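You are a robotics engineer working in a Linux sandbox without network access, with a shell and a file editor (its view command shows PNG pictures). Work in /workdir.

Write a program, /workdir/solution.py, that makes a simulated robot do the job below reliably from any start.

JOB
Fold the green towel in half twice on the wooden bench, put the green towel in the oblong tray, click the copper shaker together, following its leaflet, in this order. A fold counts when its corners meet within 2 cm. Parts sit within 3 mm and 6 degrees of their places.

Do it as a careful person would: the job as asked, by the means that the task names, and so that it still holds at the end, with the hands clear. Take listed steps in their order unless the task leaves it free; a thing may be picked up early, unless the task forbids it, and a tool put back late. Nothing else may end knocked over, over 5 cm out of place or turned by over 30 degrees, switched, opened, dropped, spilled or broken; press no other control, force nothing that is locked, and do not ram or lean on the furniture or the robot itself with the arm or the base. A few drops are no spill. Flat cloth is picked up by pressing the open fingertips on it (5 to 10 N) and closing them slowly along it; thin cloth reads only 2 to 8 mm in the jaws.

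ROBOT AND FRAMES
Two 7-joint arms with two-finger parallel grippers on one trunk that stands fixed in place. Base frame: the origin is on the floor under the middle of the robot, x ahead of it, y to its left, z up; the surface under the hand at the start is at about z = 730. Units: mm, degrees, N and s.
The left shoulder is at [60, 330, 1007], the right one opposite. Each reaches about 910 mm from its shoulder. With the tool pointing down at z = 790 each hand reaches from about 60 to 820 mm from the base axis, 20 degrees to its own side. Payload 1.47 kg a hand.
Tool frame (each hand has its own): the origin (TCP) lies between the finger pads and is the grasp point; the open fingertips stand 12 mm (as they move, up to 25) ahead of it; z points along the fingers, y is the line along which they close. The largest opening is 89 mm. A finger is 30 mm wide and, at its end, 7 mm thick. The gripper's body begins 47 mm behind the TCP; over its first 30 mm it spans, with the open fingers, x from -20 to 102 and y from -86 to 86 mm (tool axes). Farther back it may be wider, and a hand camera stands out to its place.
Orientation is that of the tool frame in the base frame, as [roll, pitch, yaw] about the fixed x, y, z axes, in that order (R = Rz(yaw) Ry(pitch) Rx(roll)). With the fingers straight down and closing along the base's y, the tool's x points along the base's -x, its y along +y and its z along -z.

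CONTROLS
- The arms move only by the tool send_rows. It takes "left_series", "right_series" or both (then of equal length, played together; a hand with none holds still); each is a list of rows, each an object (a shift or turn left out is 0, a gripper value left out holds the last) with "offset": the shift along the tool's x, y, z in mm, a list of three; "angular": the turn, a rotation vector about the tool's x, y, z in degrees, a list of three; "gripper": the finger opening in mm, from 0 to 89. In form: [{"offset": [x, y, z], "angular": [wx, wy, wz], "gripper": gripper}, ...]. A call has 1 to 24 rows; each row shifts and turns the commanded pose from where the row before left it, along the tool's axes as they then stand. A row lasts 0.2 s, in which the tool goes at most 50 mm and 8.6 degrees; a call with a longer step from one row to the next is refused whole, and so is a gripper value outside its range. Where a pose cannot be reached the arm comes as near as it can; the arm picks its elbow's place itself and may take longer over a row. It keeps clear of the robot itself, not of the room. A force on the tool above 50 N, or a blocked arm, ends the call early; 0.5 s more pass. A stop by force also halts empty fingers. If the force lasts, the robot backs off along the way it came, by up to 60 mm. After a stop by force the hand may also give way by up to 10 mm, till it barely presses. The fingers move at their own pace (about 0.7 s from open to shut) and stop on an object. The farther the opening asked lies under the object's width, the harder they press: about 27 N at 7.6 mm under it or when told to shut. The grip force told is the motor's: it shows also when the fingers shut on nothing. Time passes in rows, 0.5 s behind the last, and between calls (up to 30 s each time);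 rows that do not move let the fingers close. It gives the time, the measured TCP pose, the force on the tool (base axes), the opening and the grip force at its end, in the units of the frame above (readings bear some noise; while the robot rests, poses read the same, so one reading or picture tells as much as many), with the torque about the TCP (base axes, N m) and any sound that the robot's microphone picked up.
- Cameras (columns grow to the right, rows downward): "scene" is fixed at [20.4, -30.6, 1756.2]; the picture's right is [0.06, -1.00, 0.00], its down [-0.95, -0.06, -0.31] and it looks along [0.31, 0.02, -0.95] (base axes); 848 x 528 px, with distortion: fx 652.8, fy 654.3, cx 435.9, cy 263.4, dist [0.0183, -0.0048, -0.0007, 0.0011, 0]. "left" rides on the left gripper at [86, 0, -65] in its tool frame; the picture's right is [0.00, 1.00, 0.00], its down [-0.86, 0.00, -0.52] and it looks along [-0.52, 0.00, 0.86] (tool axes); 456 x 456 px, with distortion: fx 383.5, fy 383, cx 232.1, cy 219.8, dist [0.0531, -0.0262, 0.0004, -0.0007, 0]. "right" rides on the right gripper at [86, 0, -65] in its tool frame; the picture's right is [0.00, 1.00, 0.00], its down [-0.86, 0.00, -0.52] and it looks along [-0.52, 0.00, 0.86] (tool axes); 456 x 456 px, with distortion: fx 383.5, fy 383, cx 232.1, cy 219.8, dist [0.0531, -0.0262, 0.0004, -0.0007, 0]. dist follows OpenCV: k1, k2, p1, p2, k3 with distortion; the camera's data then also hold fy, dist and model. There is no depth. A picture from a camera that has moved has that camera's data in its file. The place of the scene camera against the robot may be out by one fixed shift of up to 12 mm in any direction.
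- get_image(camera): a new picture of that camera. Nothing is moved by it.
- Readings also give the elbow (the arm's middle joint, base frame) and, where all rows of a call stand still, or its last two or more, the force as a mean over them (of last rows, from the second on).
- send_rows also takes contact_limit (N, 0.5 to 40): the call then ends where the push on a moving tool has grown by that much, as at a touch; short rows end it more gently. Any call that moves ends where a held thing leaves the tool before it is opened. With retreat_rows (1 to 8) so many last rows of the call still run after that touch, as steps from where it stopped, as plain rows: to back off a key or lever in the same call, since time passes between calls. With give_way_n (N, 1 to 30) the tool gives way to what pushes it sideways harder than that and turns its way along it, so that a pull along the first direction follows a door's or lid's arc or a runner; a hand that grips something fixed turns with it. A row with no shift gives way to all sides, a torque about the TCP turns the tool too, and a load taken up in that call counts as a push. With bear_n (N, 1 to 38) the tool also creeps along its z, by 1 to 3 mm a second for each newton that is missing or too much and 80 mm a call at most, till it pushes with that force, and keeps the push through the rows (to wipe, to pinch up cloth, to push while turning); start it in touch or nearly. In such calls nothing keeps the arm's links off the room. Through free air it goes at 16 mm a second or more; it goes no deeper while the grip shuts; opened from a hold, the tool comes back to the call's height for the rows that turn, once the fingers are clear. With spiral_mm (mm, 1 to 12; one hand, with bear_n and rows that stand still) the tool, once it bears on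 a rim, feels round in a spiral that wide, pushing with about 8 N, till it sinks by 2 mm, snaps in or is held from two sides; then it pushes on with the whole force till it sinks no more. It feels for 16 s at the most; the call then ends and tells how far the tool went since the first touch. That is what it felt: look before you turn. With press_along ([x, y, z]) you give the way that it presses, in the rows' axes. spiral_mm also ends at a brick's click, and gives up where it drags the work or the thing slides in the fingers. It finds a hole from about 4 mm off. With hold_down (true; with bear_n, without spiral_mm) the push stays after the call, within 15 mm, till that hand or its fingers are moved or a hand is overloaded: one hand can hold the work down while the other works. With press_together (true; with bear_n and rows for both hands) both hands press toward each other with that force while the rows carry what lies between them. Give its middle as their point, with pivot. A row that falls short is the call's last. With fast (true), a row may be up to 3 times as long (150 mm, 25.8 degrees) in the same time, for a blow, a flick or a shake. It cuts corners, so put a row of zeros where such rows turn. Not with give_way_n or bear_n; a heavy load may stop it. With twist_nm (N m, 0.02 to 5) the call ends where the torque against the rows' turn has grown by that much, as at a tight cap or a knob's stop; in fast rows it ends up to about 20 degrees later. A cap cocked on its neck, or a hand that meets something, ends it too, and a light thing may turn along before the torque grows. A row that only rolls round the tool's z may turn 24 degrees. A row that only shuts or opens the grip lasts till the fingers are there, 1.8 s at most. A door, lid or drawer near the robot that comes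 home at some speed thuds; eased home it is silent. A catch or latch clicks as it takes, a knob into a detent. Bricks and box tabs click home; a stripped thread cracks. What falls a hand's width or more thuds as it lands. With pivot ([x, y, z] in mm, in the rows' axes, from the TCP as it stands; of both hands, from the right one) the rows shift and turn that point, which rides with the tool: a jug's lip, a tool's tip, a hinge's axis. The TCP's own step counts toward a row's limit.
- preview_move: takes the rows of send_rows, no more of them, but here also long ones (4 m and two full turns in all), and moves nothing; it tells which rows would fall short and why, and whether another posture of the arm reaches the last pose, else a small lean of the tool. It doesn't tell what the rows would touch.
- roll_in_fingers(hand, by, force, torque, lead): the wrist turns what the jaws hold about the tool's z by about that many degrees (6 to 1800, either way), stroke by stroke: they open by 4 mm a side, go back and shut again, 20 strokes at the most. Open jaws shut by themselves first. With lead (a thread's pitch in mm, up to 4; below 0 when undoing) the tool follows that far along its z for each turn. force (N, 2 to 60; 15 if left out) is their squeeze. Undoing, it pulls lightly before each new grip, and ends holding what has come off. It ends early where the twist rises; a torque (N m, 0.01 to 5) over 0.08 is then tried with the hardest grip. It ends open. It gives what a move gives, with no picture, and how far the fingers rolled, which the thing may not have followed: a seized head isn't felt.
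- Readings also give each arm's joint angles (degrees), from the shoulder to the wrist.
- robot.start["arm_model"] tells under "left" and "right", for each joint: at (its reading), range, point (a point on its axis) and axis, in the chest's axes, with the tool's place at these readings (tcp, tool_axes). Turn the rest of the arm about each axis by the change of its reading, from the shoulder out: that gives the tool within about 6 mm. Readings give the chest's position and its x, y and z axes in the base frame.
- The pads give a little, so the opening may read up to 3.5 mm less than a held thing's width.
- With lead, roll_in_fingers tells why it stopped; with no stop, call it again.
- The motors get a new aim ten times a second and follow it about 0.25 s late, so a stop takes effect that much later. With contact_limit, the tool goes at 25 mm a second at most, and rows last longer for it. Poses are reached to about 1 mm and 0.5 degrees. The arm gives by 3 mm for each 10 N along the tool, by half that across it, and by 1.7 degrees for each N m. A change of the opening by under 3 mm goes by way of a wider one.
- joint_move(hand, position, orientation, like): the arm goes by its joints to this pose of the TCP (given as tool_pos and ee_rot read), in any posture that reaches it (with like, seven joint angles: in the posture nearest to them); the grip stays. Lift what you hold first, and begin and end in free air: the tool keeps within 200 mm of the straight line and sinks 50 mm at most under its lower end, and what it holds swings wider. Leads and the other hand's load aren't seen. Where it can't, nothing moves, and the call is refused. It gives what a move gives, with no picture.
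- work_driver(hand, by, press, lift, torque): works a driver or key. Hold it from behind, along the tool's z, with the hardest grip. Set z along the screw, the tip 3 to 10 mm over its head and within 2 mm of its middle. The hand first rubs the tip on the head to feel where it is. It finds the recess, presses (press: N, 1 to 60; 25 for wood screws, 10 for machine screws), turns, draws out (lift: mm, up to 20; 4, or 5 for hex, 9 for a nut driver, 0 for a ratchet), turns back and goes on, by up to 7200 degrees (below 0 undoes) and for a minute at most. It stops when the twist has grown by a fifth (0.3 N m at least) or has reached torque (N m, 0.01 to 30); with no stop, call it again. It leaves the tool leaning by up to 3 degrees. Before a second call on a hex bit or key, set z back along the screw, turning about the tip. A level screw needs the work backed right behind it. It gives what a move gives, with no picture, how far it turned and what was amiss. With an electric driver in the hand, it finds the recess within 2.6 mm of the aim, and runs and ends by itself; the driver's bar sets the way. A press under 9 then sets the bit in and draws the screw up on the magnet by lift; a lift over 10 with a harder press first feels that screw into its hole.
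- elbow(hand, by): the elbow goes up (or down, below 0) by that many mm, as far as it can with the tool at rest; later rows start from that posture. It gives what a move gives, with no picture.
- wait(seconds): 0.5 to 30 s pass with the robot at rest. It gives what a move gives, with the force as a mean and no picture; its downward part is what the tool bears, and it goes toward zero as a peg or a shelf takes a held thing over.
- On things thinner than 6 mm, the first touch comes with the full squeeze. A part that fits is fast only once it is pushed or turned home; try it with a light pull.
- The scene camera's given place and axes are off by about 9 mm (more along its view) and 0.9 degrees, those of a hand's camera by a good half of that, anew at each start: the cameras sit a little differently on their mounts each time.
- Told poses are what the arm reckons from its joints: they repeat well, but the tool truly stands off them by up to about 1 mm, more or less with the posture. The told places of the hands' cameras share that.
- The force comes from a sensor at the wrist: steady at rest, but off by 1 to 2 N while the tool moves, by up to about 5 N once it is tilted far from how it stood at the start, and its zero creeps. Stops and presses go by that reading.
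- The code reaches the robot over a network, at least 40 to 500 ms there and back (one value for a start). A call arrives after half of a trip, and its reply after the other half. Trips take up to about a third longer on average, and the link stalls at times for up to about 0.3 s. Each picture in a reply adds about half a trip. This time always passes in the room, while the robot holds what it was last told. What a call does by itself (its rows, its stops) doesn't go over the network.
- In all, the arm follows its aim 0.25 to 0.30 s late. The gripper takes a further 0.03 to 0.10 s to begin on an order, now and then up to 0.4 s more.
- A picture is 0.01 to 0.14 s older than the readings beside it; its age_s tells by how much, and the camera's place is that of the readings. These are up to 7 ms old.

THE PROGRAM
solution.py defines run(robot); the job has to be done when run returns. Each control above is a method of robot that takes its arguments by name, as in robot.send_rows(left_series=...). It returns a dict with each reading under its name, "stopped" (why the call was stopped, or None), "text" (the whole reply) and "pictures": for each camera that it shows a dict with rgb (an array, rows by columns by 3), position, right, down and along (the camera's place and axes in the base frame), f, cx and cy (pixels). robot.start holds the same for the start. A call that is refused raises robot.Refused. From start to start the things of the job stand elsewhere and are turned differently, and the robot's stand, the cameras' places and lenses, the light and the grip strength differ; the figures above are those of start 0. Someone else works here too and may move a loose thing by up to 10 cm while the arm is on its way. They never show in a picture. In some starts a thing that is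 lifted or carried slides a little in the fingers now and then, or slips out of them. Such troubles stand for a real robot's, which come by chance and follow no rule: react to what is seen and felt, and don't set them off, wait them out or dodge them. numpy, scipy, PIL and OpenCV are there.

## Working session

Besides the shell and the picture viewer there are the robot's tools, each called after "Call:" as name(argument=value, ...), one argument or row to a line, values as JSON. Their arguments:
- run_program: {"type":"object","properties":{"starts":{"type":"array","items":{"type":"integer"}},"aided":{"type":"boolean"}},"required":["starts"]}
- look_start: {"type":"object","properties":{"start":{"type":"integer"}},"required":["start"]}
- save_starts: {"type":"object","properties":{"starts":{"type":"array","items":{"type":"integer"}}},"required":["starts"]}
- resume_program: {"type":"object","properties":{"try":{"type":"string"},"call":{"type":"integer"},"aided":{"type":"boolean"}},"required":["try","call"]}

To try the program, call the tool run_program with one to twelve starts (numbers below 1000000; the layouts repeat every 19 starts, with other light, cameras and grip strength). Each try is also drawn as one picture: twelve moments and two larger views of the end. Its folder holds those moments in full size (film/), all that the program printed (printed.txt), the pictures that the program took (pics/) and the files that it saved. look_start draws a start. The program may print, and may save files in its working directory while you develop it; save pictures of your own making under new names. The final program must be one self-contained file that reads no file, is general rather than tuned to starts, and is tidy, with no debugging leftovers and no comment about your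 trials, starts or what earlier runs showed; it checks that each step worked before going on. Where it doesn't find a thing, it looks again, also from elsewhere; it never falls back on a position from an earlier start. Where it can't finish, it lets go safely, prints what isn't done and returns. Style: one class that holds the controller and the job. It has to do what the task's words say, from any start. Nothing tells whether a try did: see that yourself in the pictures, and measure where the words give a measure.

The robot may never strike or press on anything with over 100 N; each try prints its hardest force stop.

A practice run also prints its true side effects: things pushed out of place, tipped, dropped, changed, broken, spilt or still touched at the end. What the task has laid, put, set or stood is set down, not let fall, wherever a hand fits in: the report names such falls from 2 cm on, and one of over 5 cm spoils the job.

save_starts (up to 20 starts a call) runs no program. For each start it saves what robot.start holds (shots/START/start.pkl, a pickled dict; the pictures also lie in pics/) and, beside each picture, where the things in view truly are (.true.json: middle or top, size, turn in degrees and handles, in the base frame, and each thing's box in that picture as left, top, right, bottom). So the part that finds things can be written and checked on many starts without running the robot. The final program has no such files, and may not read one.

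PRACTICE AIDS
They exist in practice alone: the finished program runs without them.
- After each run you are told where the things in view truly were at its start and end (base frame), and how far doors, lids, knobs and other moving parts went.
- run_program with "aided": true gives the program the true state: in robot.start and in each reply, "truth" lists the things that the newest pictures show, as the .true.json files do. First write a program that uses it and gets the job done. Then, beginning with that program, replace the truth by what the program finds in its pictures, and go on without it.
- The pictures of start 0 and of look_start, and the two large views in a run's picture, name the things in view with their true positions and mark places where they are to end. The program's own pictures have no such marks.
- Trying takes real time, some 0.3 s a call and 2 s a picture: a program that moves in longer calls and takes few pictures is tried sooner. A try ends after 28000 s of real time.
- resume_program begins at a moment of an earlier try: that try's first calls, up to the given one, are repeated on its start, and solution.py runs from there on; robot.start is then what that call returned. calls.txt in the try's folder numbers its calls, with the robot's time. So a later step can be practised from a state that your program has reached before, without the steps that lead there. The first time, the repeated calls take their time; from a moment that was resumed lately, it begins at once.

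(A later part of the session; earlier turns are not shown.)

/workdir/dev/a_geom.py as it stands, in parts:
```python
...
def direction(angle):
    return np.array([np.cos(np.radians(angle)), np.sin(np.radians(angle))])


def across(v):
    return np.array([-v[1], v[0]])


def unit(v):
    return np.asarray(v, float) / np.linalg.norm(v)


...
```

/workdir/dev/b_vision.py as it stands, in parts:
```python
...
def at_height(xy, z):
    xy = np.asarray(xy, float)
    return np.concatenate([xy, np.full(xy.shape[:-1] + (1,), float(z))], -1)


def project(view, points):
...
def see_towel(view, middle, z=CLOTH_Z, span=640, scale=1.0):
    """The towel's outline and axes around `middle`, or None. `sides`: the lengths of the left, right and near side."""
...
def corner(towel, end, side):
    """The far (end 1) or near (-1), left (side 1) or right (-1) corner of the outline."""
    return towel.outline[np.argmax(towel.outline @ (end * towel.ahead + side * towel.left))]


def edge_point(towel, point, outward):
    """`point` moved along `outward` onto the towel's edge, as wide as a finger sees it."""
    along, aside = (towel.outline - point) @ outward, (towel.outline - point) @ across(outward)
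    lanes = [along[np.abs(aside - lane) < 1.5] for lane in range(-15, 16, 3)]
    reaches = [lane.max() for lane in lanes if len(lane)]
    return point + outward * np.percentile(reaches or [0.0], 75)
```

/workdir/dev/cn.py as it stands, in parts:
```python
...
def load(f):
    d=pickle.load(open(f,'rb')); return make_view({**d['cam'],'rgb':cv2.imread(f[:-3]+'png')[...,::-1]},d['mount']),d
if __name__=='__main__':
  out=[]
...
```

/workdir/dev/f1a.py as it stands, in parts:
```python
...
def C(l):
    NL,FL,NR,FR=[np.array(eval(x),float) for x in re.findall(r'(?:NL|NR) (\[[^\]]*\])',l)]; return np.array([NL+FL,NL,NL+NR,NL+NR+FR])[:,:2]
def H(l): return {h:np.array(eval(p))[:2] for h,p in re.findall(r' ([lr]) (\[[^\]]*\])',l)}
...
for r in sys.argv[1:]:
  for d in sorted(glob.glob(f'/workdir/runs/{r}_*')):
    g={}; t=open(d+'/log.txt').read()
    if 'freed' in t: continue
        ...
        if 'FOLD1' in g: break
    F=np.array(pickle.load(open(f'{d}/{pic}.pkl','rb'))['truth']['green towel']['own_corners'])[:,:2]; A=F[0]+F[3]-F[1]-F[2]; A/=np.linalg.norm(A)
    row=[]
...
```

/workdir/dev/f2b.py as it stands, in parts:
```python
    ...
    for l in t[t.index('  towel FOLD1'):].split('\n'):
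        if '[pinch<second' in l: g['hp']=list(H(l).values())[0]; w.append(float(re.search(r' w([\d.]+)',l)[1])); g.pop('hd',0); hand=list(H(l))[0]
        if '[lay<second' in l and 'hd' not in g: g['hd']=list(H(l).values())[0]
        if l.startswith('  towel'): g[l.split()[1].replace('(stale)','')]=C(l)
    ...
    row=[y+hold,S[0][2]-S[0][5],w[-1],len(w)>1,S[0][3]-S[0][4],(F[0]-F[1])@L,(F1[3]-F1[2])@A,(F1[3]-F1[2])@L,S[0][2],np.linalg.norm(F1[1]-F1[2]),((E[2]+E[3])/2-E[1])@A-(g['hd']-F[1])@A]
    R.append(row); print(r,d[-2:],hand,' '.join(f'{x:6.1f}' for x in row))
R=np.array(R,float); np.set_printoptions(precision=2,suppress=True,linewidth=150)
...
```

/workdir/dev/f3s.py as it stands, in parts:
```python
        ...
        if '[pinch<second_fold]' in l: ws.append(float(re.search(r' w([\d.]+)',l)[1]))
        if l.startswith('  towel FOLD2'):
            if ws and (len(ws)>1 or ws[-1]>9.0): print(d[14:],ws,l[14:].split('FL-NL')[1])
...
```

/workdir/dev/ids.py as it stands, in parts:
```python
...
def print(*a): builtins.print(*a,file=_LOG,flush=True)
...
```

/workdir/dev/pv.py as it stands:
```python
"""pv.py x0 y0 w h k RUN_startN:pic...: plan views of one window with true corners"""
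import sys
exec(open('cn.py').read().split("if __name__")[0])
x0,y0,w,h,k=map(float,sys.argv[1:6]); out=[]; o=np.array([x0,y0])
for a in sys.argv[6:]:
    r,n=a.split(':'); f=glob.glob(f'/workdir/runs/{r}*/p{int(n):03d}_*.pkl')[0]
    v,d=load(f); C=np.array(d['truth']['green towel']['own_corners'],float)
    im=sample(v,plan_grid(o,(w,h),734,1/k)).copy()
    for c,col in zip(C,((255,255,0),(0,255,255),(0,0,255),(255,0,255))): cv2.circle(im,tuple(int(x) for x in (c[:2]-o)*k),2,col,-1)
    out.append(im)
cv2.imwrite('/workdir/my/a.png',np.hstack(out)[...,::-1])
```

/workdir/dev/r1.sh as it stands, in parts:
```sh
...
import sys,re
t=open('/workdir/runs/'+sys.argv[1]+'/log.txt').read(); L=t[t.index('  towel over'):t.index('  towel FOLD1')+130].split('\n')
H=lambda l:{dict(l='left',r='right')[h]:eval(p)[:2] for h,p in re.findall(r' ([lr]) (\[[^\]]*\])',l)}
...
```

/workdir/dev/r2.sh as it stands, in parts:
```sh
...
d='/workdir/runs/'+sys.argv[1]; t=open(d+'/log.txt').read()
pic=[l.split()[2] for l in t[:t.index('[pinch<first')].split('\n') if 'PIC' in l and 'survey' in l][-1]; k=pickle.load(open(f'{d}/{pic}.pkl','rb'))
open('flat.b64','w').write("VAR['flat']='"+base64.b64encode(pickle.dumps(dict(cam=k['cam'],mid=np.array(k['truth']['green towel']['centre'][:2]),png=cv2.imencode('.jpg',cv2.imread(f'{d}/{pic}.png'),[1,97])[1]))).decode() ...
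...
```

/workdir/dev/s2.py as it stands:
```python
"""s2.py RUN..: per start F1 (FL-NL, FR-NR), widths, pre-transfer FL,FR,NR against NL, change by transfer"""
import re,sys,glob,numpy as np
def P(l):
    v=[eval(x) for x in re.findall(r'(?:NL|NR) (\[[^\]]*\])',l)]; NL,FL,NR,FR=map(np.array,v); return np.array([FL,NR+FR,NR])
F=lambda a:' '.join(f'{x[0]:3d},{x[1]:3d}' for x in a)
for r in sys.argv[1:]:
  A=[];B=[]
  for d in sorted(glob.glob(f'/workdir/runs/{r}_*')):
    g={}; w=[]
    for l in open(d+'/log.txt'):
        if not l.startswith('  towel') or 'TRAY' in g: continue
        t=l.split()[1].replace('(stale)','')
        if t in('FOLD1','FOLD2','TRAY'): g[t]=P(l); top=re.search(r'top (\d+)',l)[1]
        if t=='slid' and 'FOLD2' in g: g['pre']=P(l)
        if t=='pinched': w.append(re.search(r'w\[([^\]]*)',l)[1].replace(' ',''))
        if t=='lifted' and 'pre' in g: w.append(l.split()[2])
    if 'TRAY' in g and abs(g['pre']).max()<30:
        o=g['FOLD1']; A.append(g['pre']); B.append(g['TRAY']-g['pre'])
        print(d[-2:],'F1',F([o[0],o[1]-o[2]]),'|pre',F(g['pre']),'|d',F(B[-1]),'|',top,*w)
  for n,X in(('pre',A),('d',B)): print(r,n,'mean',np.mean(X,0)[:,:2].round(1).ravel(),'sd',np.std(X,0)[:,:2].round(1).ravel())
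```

View /workdir/my/a.png

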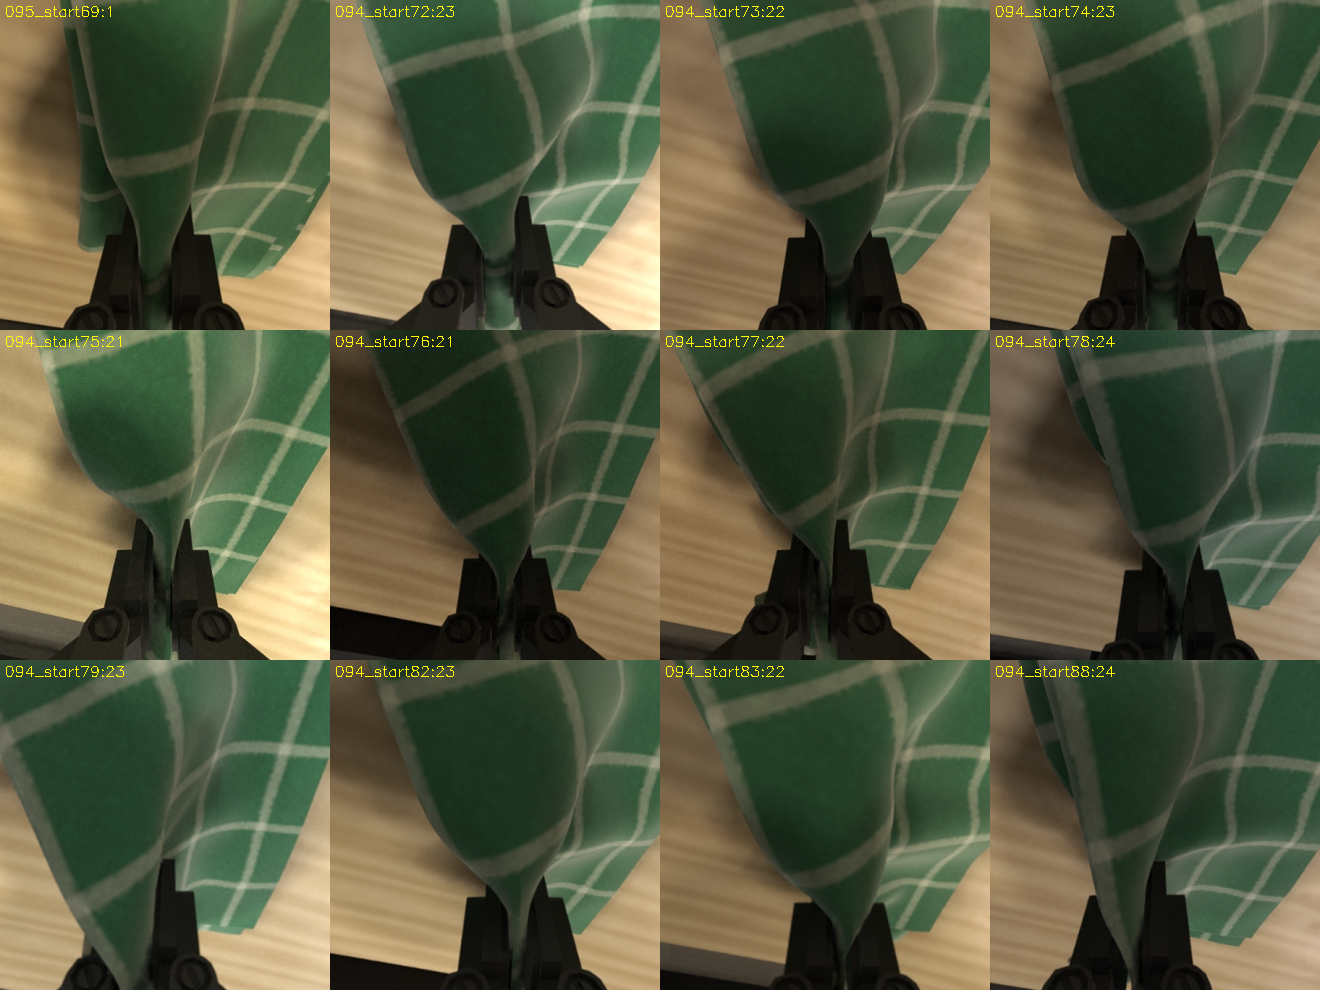

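```bash
cd /workdir/dev; cat cn.py | head -20; cat > f2c.py <<'E'
import sys
exec(open('cn.py').read().split("if __name__")[0]); exec(open('f1a.py').read().split('R=[]')[0])
R=[]
for r in sys.argv[1:]:
  for d in sorted(glob.glob(f'/workdir/runs/{r}_*')):
    g={}; t=open(d+'/log.txt').read(); w=[]
    if 'FOLD2' not in t: continue
    for l in t[t.index('  towel FOLD1'):].split('\n'):
        if 'PIC' in l and 'survey' in l: pic=l.split()[2]
        if '[pinch<second' in l: g['hp']=list(H(l).values())[0]; w.append(float(re.search(r' w([\d.]+)',l)[1])); g.pop('hd',0); hand=list(H(l))[0]
        if '[lay<second' in l and 'hd' not in g: g['hd']=list(H(l).values())[0]
        if l.startswith('  towel'): g[l.split()[1].replace('(stale)','')]=C(l)
        if 'FOLD2' in g: break
    E=g['FOLD2']
    if np.linalg.norm(E[2]-E[1])>50: continue
    v,k=load(f'{d}/{pic}.pkl'); T=see_towel(v,k['truth']['green towel']['centre'],733); A,L=T.ahead,T.left
    hp,hd=g['hp'],g['hd']; e=lambda p,s:(edge_point(T,p,s*A)-p)@A
    far=e(hp,1)-e(hd,1); near=e(hp,-1)-e(hd,-1); cor=(corner(T,-1,-1)-hp)@A-(corner(T,-1,1)-hd)@A
    rel=((E[2]+E[3]-E[0]-E[1])/2)@A
    row=[rel,far,near,cor,w[-1],len(w)>1]; R.append(row)
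    if r>='090': print(r,d[-2:],hand,' '.join(f'{x:6.1f}' for x in row))
R=np.array(R,float); np.set_printoptions(precision=2,suppress=True,linewidth=150); print('rel far near cor w retry',R.mean(0),R.std(0))
for n,x in(('far',R[:,1]),('near',R[:,2]),('cor',R[:,3]),('mid',(R[:,1]+R[:,2])/2)): print(n,(R[:,0]-x).mean(),(R[:,0]-x).std())
for cols in ([1,2],[1,3],[1,2,4],[1,2,4,5]):
    X=np.c_[np.ones(len(R)),R[:,cols]]; c=np.linalg.lstsq(X,R[:,0],rcond=None)[0]; print(cols,c,(R[:,0]-X@c).std())
E
python3 f2c.py 069 084 086 087 090 094
```

```text
"""cn.py RUN_startN...: plan views of the corner stack in the last survey picture"""
import sys,glob,pickle,cv2,numpy as np
exec(''.join(open(f).read() for f in('a_geom.py','b_vision.py','b2_parts.py')))
def DBG(*a): pass
def load(f):
    d=pickle.load(open(f,'rb')); return make_view({**d['cam'],'rgb':cv2.imread(f[:-3]+'png')[...,::-1]},d['mount']),d
if __name__=='__main__':
  out=[]
  for r in sys.argv[1:]:
    f=[f for f in sorted(glob.glob(f'/workdir/runs/{r}/p*_left.pkl')) if 'survey' in pickle.load(open(f,'rb'))['tag']][-1]
    v,d=load(f); C=np.array(d['truth']['green towel']['own_corners'],float); o=C[1,:2]-[25,25]
    im=sample(v,plan_grid(o,(110,110),740,1/3)).copy()
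    for c,col in zip(C,((255,255,0),(255,0,0),(0,0,255),(255,0,255))): cv2.circle(im,tuple(int(x) for x in (c[:2]-o)*3),2,col,-1)
    out.append(im)
  out+=[out[0]*0]*(-len(out)%3)
  cv2.imwrite('/workdir/my/a.png',np.vstack([np.hstack(out[i:i+3]) for i in range(0,len(out),3)])[...,::-1])
090 59 l  -10.6   -6.2   -6.7   -4.4    7.3    0.0
090 60 r   -3.0   -6.7   -6.3   -8.3    6.8    0.0
090 61 l  -12.0   -5.7   -7.7   -5.3    6.8    0.0
090 62 l   -0.5   -8.3   -7.5   -0.5    6.7    0.0
090 63 l   -8.3   -4.6   -1.2   -7.1    8.4    0.0
090 64 l   -7.5   -8.4   -8.3  -11.3    8.0    0.0
090 65 r   -2.3   -5.1   -6.9   -5.2    5.9    0.0
090 68 l   -9.0   -5.6   -7.6   -5.7    6.7    0.0
090 69 r    0.2   -6.5   -5.0   -8.2    4.1    0.0
090 70 l   -4.0   -3.7   -4.5   -4.2    6.4    0.0
090 71 l   -4.5   -6.7   -4.9    0.2    6.1    0.0
094 72 l   -8.0   -5.5   -6.6   -3.6    7.6    0.0
094 73 l   -7.5   -4.5   -5.7  -12.0    4.8    0.0
094 74 r   -3.0   -5.4   -5.4   -8.0    6.5    0.0
094 75 l    0.6   -6.8   -7.1   -3.2    7.7    0.0
094 76 l   -9.5   -5.9   -7.4   -9.3    7.6    0.0
094 77 l  -11.6   -6.8   -8.9   -6.0    5.2    0.0
094 78 l  -25.9  -12.2  -12.2   -8.0    4.8    1.0
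094 79 r   -8.4  -10.5  -12.0   -8.1    5.3    0.0
094 82 l   -7.0   -6.6   -6.5   -9.0    7.1    0.0
094 83 l   -6.3   -6.6   -8.4   -6.0    4.5    0.0
094 86 l  -14.5   -7.4  -12.2  -10.2    6.8    0.0
094 88 r  -15.4   -7.8  -10.3   -9.2    6.6    0.0
rel far near cor w retry [-4.54 -5.31 -5.51 -4.83  6.5   0.1 ] [5.71 2.93 3.66 2.82 1.3  0.3 ]
far 0.763611547155887 4.1221050717710845
near 0.968492513779362 4.228587790270266
cor 0.28991405712666884 5.0132040474551145
mid 0.8660520304676241 4.023715259336608
[1, 2] [3.04 0.99 0.42] 3.833185801759185
[1, 3] [4.16 1.23 0.45] 3.772900812043031
[1, 2, 4] [2.63 0.99 0.41 0.06] 3.832535595388207
[1, 2, 4, 5] [ 4.85  0.75  0.62 -0.25 -3.53] 3.7253621059018514
```

```bash
cd /workdir/dev; cat > f2d.py <<'E'
import sys
exec(open('cn.py').read().split("if __name__")[0])
for r in sys.argv[1:]:
  for d in sorted(glob.glob(f'/workdir/runs/{r}_*')):
    t=open(d+'/log.txt').read()
    if 'FOLD2' not in t: continue
    last=lambda s:[l.split()[2] for l in s.split('\n') if 'PIC' in l and 'survey' in l]
    def T(p,z):
        v,k=load(f'{d}/{p}.pkl'); return see_towel(v,k['truth']['green towel']['centre'],z),k['truth']['green towel']
    F,_=T(last(t[:t.index('[pinch<first')])[-1],731.5); bow=[]
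    for s in(1,-1):
        m=(corner(F,1,s)+corner(F,-1,s))/2; bow.append((edge_point(F,m,s*F.left)-m)@F.left)
    S,k=T(last(t[:t.index('[pinch<second')])[-1],733); c=np.array(k['corners'])[:,:2]; o=np.array(k['own_corners'])[:,:2]
    L=unit(o[0]+o[1]-o[2]-o[3]); A=-across(L); fl=c[np.argmax(c@(A+L))]; fr=c[np.argmax(c@(A-L))]
    sl,sr=(fl-(o[0]+o[1])/2)@L,(fr-(o[2]+o[3])/2)@L
    G,k=T(last(t[t.index('towel FOLD2'):])[0],736); c=np.array(k['corners'])[:,:2]; o2=np.array(k['own_corners'])[:,:2]; tip=c[np.argmax(c@(A+L))]
    print(d[-11:],'bow %.0f %.0f | shear %.0f %.0f | near %.0f back %.0f far mismatch %.0f %.0f'%(*bow,sl,sr,(o2[2]+o2[3]-o2[0]-o2[1])@L/2,(o2[2]+o2[3]-o2[0]-o2[1])@A/2,(tip-fl)@L,(tip-fl)@A))
E
python3 f2d.py 090 094
```

```text
090_start59 bow -7 -9 | shear -7 -11 | near -6 back -11 far mismatch 15 -7
090_start60 bow -6 -10 | shear -7 -11 | near 0 back -3 far mismatch 15 -0
090_start61 bow -6 -10 | shear -8 -10 | near 0 back -12 far mismatch 19 -4
090_start62 bow -6 -10 | shear -10 -10 | near 3 back -0 far mismatch 17 1
090_start63 bow -6 -9 | shear -7 -13 | near -3 back -8 far mismatch 18 -4
090_start64 bow -6 -10 | shear -9 -9 | near 4 back -7 far mismatch 23 -8
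090_start65 bow -6 -10 | shear -8 -9 | near 13 back -2 far mismatch 21 3
090_start68 bow -6 -10 | shear -7 -10 | near -2 back -9 far mismatch 20 -5
090_start69 bow -6 -10 | shear -9 -11 | near 8 back 0 far mismatch 28 -5
090_start70 bow -6 -10 | shear -7 -10 | near -1 back -4 far mismatch 18 3
090_start71 bow -7 -9 | shear -9 -10 | near 3 back -5 far mismatch 19 -3
094_start72 bow -5 -10 | shear -7 -10 | near 2 back -8 far mismatch 14 -3
094_start73 bow -6 -9 | shear -7 -9 | near -1 back -7 far mismatch 20 -3
094_start74 bow -6 -10 | shear -8 -10 | near 1 back -3 far mismatch 17 2
094_start75 bow -6 -9 | shear -8 -11 | near 6 back 1 far mismatch 20 1
094_start76 bow -7 -10 | shear -5 -10 | near 2 back -10 far mismatch 15 -4
094_start77 bow -5 -10 | shear -7 -10 | near -5 back -12 far mismatch 22 -4
094_start78 bow -6 -10 | shear -6 -10 | near 8 back -26 far mismatch 28 -25
094_start79 bow -7 -10 | shear -7 -10 | near 7 back -9 far mismatch 21 -8
094_start82 bow -6 -9 | shear -6 -10 | near 1 back -7 far mismatch 19 -5
094_start83 bow -6 -10 | shear -7 -10 | near 3 back -6 far mismatch 25 -15
094_start86 bow -8 -9 | shear -8 -8 | near 0 back -14 far mismatch 19 -11
094_start88 bow -6 -10 | shear -7 -10 | near 3 back -15 far mismatch 24 -8
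```

```bash
cd /workdir/dev; python3 pv.py 500 -90 260 230 2 090_start69:23 095_start69:2; python3 - <<'E'
exec(open('cn.py').read().split("if __name__")[0])
v,d=load('/workdir/runs/095_start69/p001_left.pkl'); print(d.keys(), v.position)
tcp=np.array([584.8,36.4]); A=direction(16); L=across(A)
for a in (-60,-40,-20,0,20):
    print(a,[np.round(project(v,at_height(np.array([tcp+a*A+l*L]),732))[0]).astype(int).tolist() for l in (20,30,40,50)])
E
sed -n 128,152p b_vision.py
```

```text
dict_keys(['cam', 'state', 'truth', 'tag', 'mount']) [665.30777664  56.20319919 859.73061396]
-60 [[185, 335], [164, 335], [143, 335], [122, 335]]
-40 [[182, 304], [160, 304], [138, 304], [115, 304]]
-20 [[180, 269], [156, 269], [132, 269], [108, 269]]
0 [[176, 230], [151, 229], [126, 229], [100, 229]]
20 [[172, 184], [145, 184], [118, 184], [90, 183]]
            gaps = [on_plane(first, a, CLOTH_Z) - on_plane(make_view(picture, m), b, CLOTH_Z)
                    for picture, a, b in pairs]
            return np.append(np.concatenate(gaps), m / MOUNT_SPREAD)

        mount = least_squares(misfit, mount, loss="soft_l1").x
    return mount if np.median(np.abs(misfit(mount))) < 1.0 else None


# ---------------------------------------------------------------- seeing the towel and the tray

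def towel_mask(plan, scale=1.0):
    red, yellow, light = chroma(plan, 0.8)
    green = cv2.morphologyEx(((red < -0.2) & (yellow > 0.08)).astype(np.uint8), cv2.MORPH_OPEN, disc(1))
    reach = max(2, round(7 / scale))
    body = largest_blob(cv2.morphologyEx(green, cv2.MORPH_CLOSE, disc(reach)))
    near = cv2.dilate(body, disc(reach))
    around = (cv2.dilate(near, disc(2 * reach)) > near) & (yellow > 0.15)
    if not around.any():
        return body
    wood, cloth = np.median(red[around]), np.median(red[(green & body) > 0])
    dyed = (red < (wood + cloth) / 2 + 0.05) & (yellow > 0.05)
    stripe = (red < wood - 0.13) & (yellow > 0.05) & (light > np.median(light[body > 0]))
    mask = cv2.morphologyEx(((dyed | stripe) & (near > 0)).astype(np.uint8) | body, cv2.MORPH_CLOSE, disc(2))
    return largest_blob(cv2.morphologyEx(mask, cv2.MORPH_OPEN, disc(2)))
```

View /workdir/my/a.png

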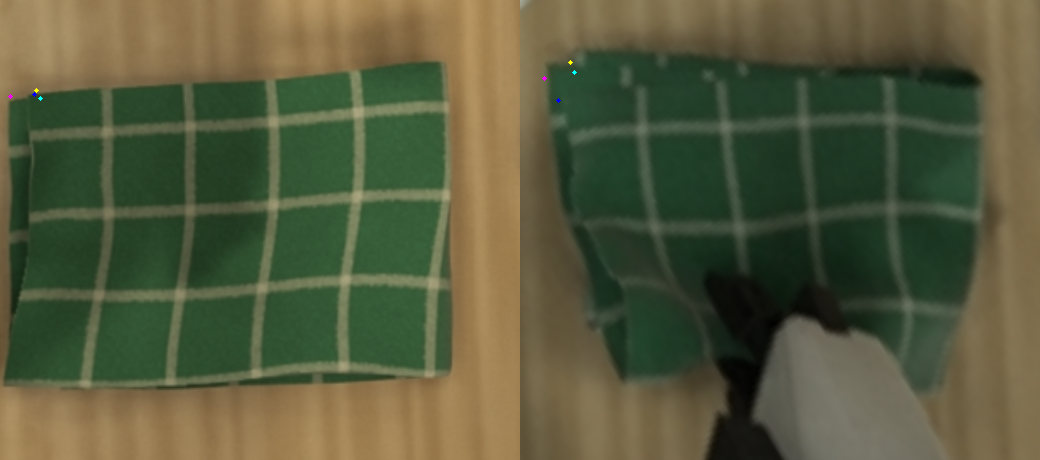

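```bash
cd /workdir/dev; for r in 084 086; do python3 s2.py $r | cut -c1-130; for d in ../runs/${r}_*; do grep "towel TRAY" $d/log.txt | head -1 | sed "s/.*top \([0-9]*\) open \([0-9.]*\).*/${d##*start}:\2 /" | tr -d '\n'; done; echo; done; grep -n "def chroma" -A10 b_vision.py; grep -n "def sample" -A8 *_vision.py a_geom.py; grep -n "def plan_grid" -A8 b_vision.py a_geom.py
```

```text
42 F1  -1,  0  -3,  8 |pre  -1, -2  -1, -3   4,  0 |d  -2,  2  -1,  2   0,  0 | 777 3.5,3.2 9.1 7.7 w7.2
50 F1  -3,  0  -7,  9 |pre  -1, -5 -13,  0  -7,  7 |d  -5,  6  -2,  2  -2,  7 | 773 3.6,3.6 8.1 9.6 w6.8
51 F1  -6, -1   1,  3 |pre   1, -7  -7,-11   0,-12 |d  -3,  2  -1,  2   1,  1 | 794 3.0,3.0 6.7 7.8 w6.3
52 F1  -5, -1  -5,  8 |pre   0, -6  -3, -5   2, -1 |d  -3,  3   0,  1  10, -3 | 779 4.1,2.9 7.9 7.9 w7.7
53 F1  -4,  2  -5,  6 |pre  -3, -4  -8, -7  -3, -4 |d   0, -1   2, -1   5, -3 | 776 3.6,2.8 7.1 5.6 w5.6
54 F1   0,  2  -2,  9 |pre  -2, -1  -4, -3   1, -1 |d   6,  1   7,  2   9,  1 | 779 2.9,2.9 7.9 8.8 w5.5
55 F1  -5,  0  -2,  5 |pre   0, -5  -5,-11  -3, -4 |d  -4,  4  -1,  2   1, -3 | 777 2.8,2.8 6.4 7.6 w7.2
56 F1  -2, -1   4,  6 |pre   1, -2  -2,  2   3, -1 |d  -2,  0  -1,  0   6,  2 | 784 4.8,2.7 6.9 7.2 w6.3
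57 F1  -9,  3 -11, 10 |pre  -3, -9  -1,-12   7, -1 |d  -4, 12  -2, 14   4, 19 | 779 2.9,2.3 9.3 7.2 7.5 w6.7
58 F1  -2,  3  -7,  8 |pre  -3, -3  -9, -4  -4,  2 |d   3, -5   7, -8  23, -5 | 771 2.7,2.7 6.8 8.2 w7.5
66 F1  -2,  3  -6,  9 |pre  -3, -2 -11, -5  -5,  2 |d  -3,  5   3,  2   5, -5 | 776 3.2,3.6 7.6 7.6 w7.2
084 pre mean [-1.3 -4.2 -5.8 -5.4 -0.5 -1.2] sd [1.5 2.4 3.9 4.3 4.1 4.5]
084 d mean [-1.5  2.6  1.   1.6  5.6  1. ] sd [3.2 4.1 3.2 4.8 6.5 6.6]
40:0.23 42:0.22 50:0.19 51:0.22 52:0.2 53:0.19 54:0.21 55:0.21 56:0.22 57:0.23 58:0.23 66:0.22 
26 F1  -7, -5   1,  2 |pre   6, -8  -1,-14  10,-12 |d  -4,  9  -1, 12   9, 13 | 779 2.7,2.7 4.8 6.5 w5.3
27 F1  -6,  3  -8,  8 |pre  -3, -6  -5, -9   0, -2 |d  -3,  8   2,  8  10, 14 | 768 2.8,2.8 6.5 11.5 w10.5
28 F1  -5, -1   0,  7 |pre   0, -4  -2, -9  -3, -2 |d   0,  1   1,  3   3,  1 | 781 4.5,2.9 6.7 12.5 w9.9
30 F1  -2,  3 -10, 12 |pre  -4, -1  -7, -5  -1,  6 |d  -1,  0   2,  0   1, -2 | 768 3.0,3.0 8.5 11.8 w11.1
31 F1  -4, -3   2,  2 |pre   2, -5   2,-13   9,-16 |d  -1,  2   1,  3   1,  6 | 779 4.0,4.8 6.7 8.3 w4.0
32 F1  -1,  2  -5, 10 |pre  -3, -1  -6, -3  -2,  2 |d  -3,  3  -3,  4   0,  9 | 777 2.4,2.8 6.8 10.4 w10.4
33 F1  -8,  0  -2,  5 |pre  -1, -8  -2,-14   3,-12 |d  -3,  7   5,  5  11,  4 | 772 3.5,3.2 7.2 7.5 w7.2
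34 F1   0,  4  -4, 11 |pre  -4,  1  -1,-10   2, -7 |d  -3,  0   1,  4   9,  6 | 783 2.8,2.8 6.4 6.4 w4.8
36 F1  -2,  2  -6,  7 |pre  -2, -3  -7, -3  -3,  3 |d  -2,  2   0,  0   1, -3 | 769 4.1,3.6 8.8 8.3 w7.7
37 F1  -3,  0  -1,  6 |pre   0, -3  -4,-10  -4, -2 |d  -4,  3  -4,  7  -6, 14 | 781 2.8,2.8 5.3 12.3 w9.5
086 pre mean [-0.9 -3.8 -3.3 -9.   1.1 -4.2] sd [2.9 2.9 2.8 3.9 4.7 6.9]
086 d mean [-2.4  3.5  0.4  4.6  3.9  6.2] sd [1.3 3.1 2.5 3.5 5.3 6. ]
26:0.21 27:0.25 28:0.22 29:0.24 30:0.23 31:0.21 32:0.21 33:0.23 34:0.22 36:0.22 37:0.21 
58:def chroma(rgb, blur=1.0):
59-    """Log ratios of red to green and of green to blue, and the log brightness."""
60-    log = np.log(cv2.GaussianBlur(rgb.astype(np.float32), (0, 0), blur) + 6.0)
61-    return log[..., 0] - log[..., 1], log[..., 1] - log[..., 2], log.mean(-1)
62-
63-
64-def largest_blob(mask):
65-    outlines = cv2.findContours(mask.astype(np.uint8), cv2.RETR_EXTERNAL, cv2.CHAIN_APPROX_NONE)[0]
66-    blob = np.zeros(mask.shape, np.uint8)
67-    if outlines:
68-        cv2.drawContours(blob, [max(outlines, key=cv2.contourArea)], -1, 1, -1)
b_vision.py:43:def sample(view, points, image=None):
b_vision.py-44-    pixels = project(view, points).astype(np.float32)
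b_vision.py-45-    return cv2.remap(view.rgb if image is None else image, pixels, None, cv2.INTER_LINEAR)
b_vision.py-46-
b_vision.py-47-
b_vision.py-48-def plan_grid(origin, size, z, scale=1.0):
b_vision.py-49-    """The points of a plan view at height z: x along the columns, y along the rows."""
b_vision.py-50-    x, y = np.meshgrid(origin[0] + np.arange(0, size[0], scale), origin[1] + np.arange(0, size[1], scale))
b_vision.py-51-    return at_height(np.dstack([x, y]), z)
b_vision.py:48:def plan_grid(origin, size, z, scale=1.0):
b_vision.py-49-    """The points of a plan view at height z: x along the columns, y along the rows."""
b_vision.py-50-    x, y = np.meshgrid(origin[0] + np.arange(0, size[0], scale), origin[1] + np.arange(0, size[1], scale))
b_vision.py-51-    return at_height(np.dstack([x, y]), z)
b_vision.py-52-
b_vision.py-53-
b_vision.py-54-def disc(radius):
b_vision.py-55-    return cv2.getStructuringElement(cv2.MORPH_ELLIPSE, (2 * radius + 1, 2 * radius + 1))
b_vision.py-56-
```

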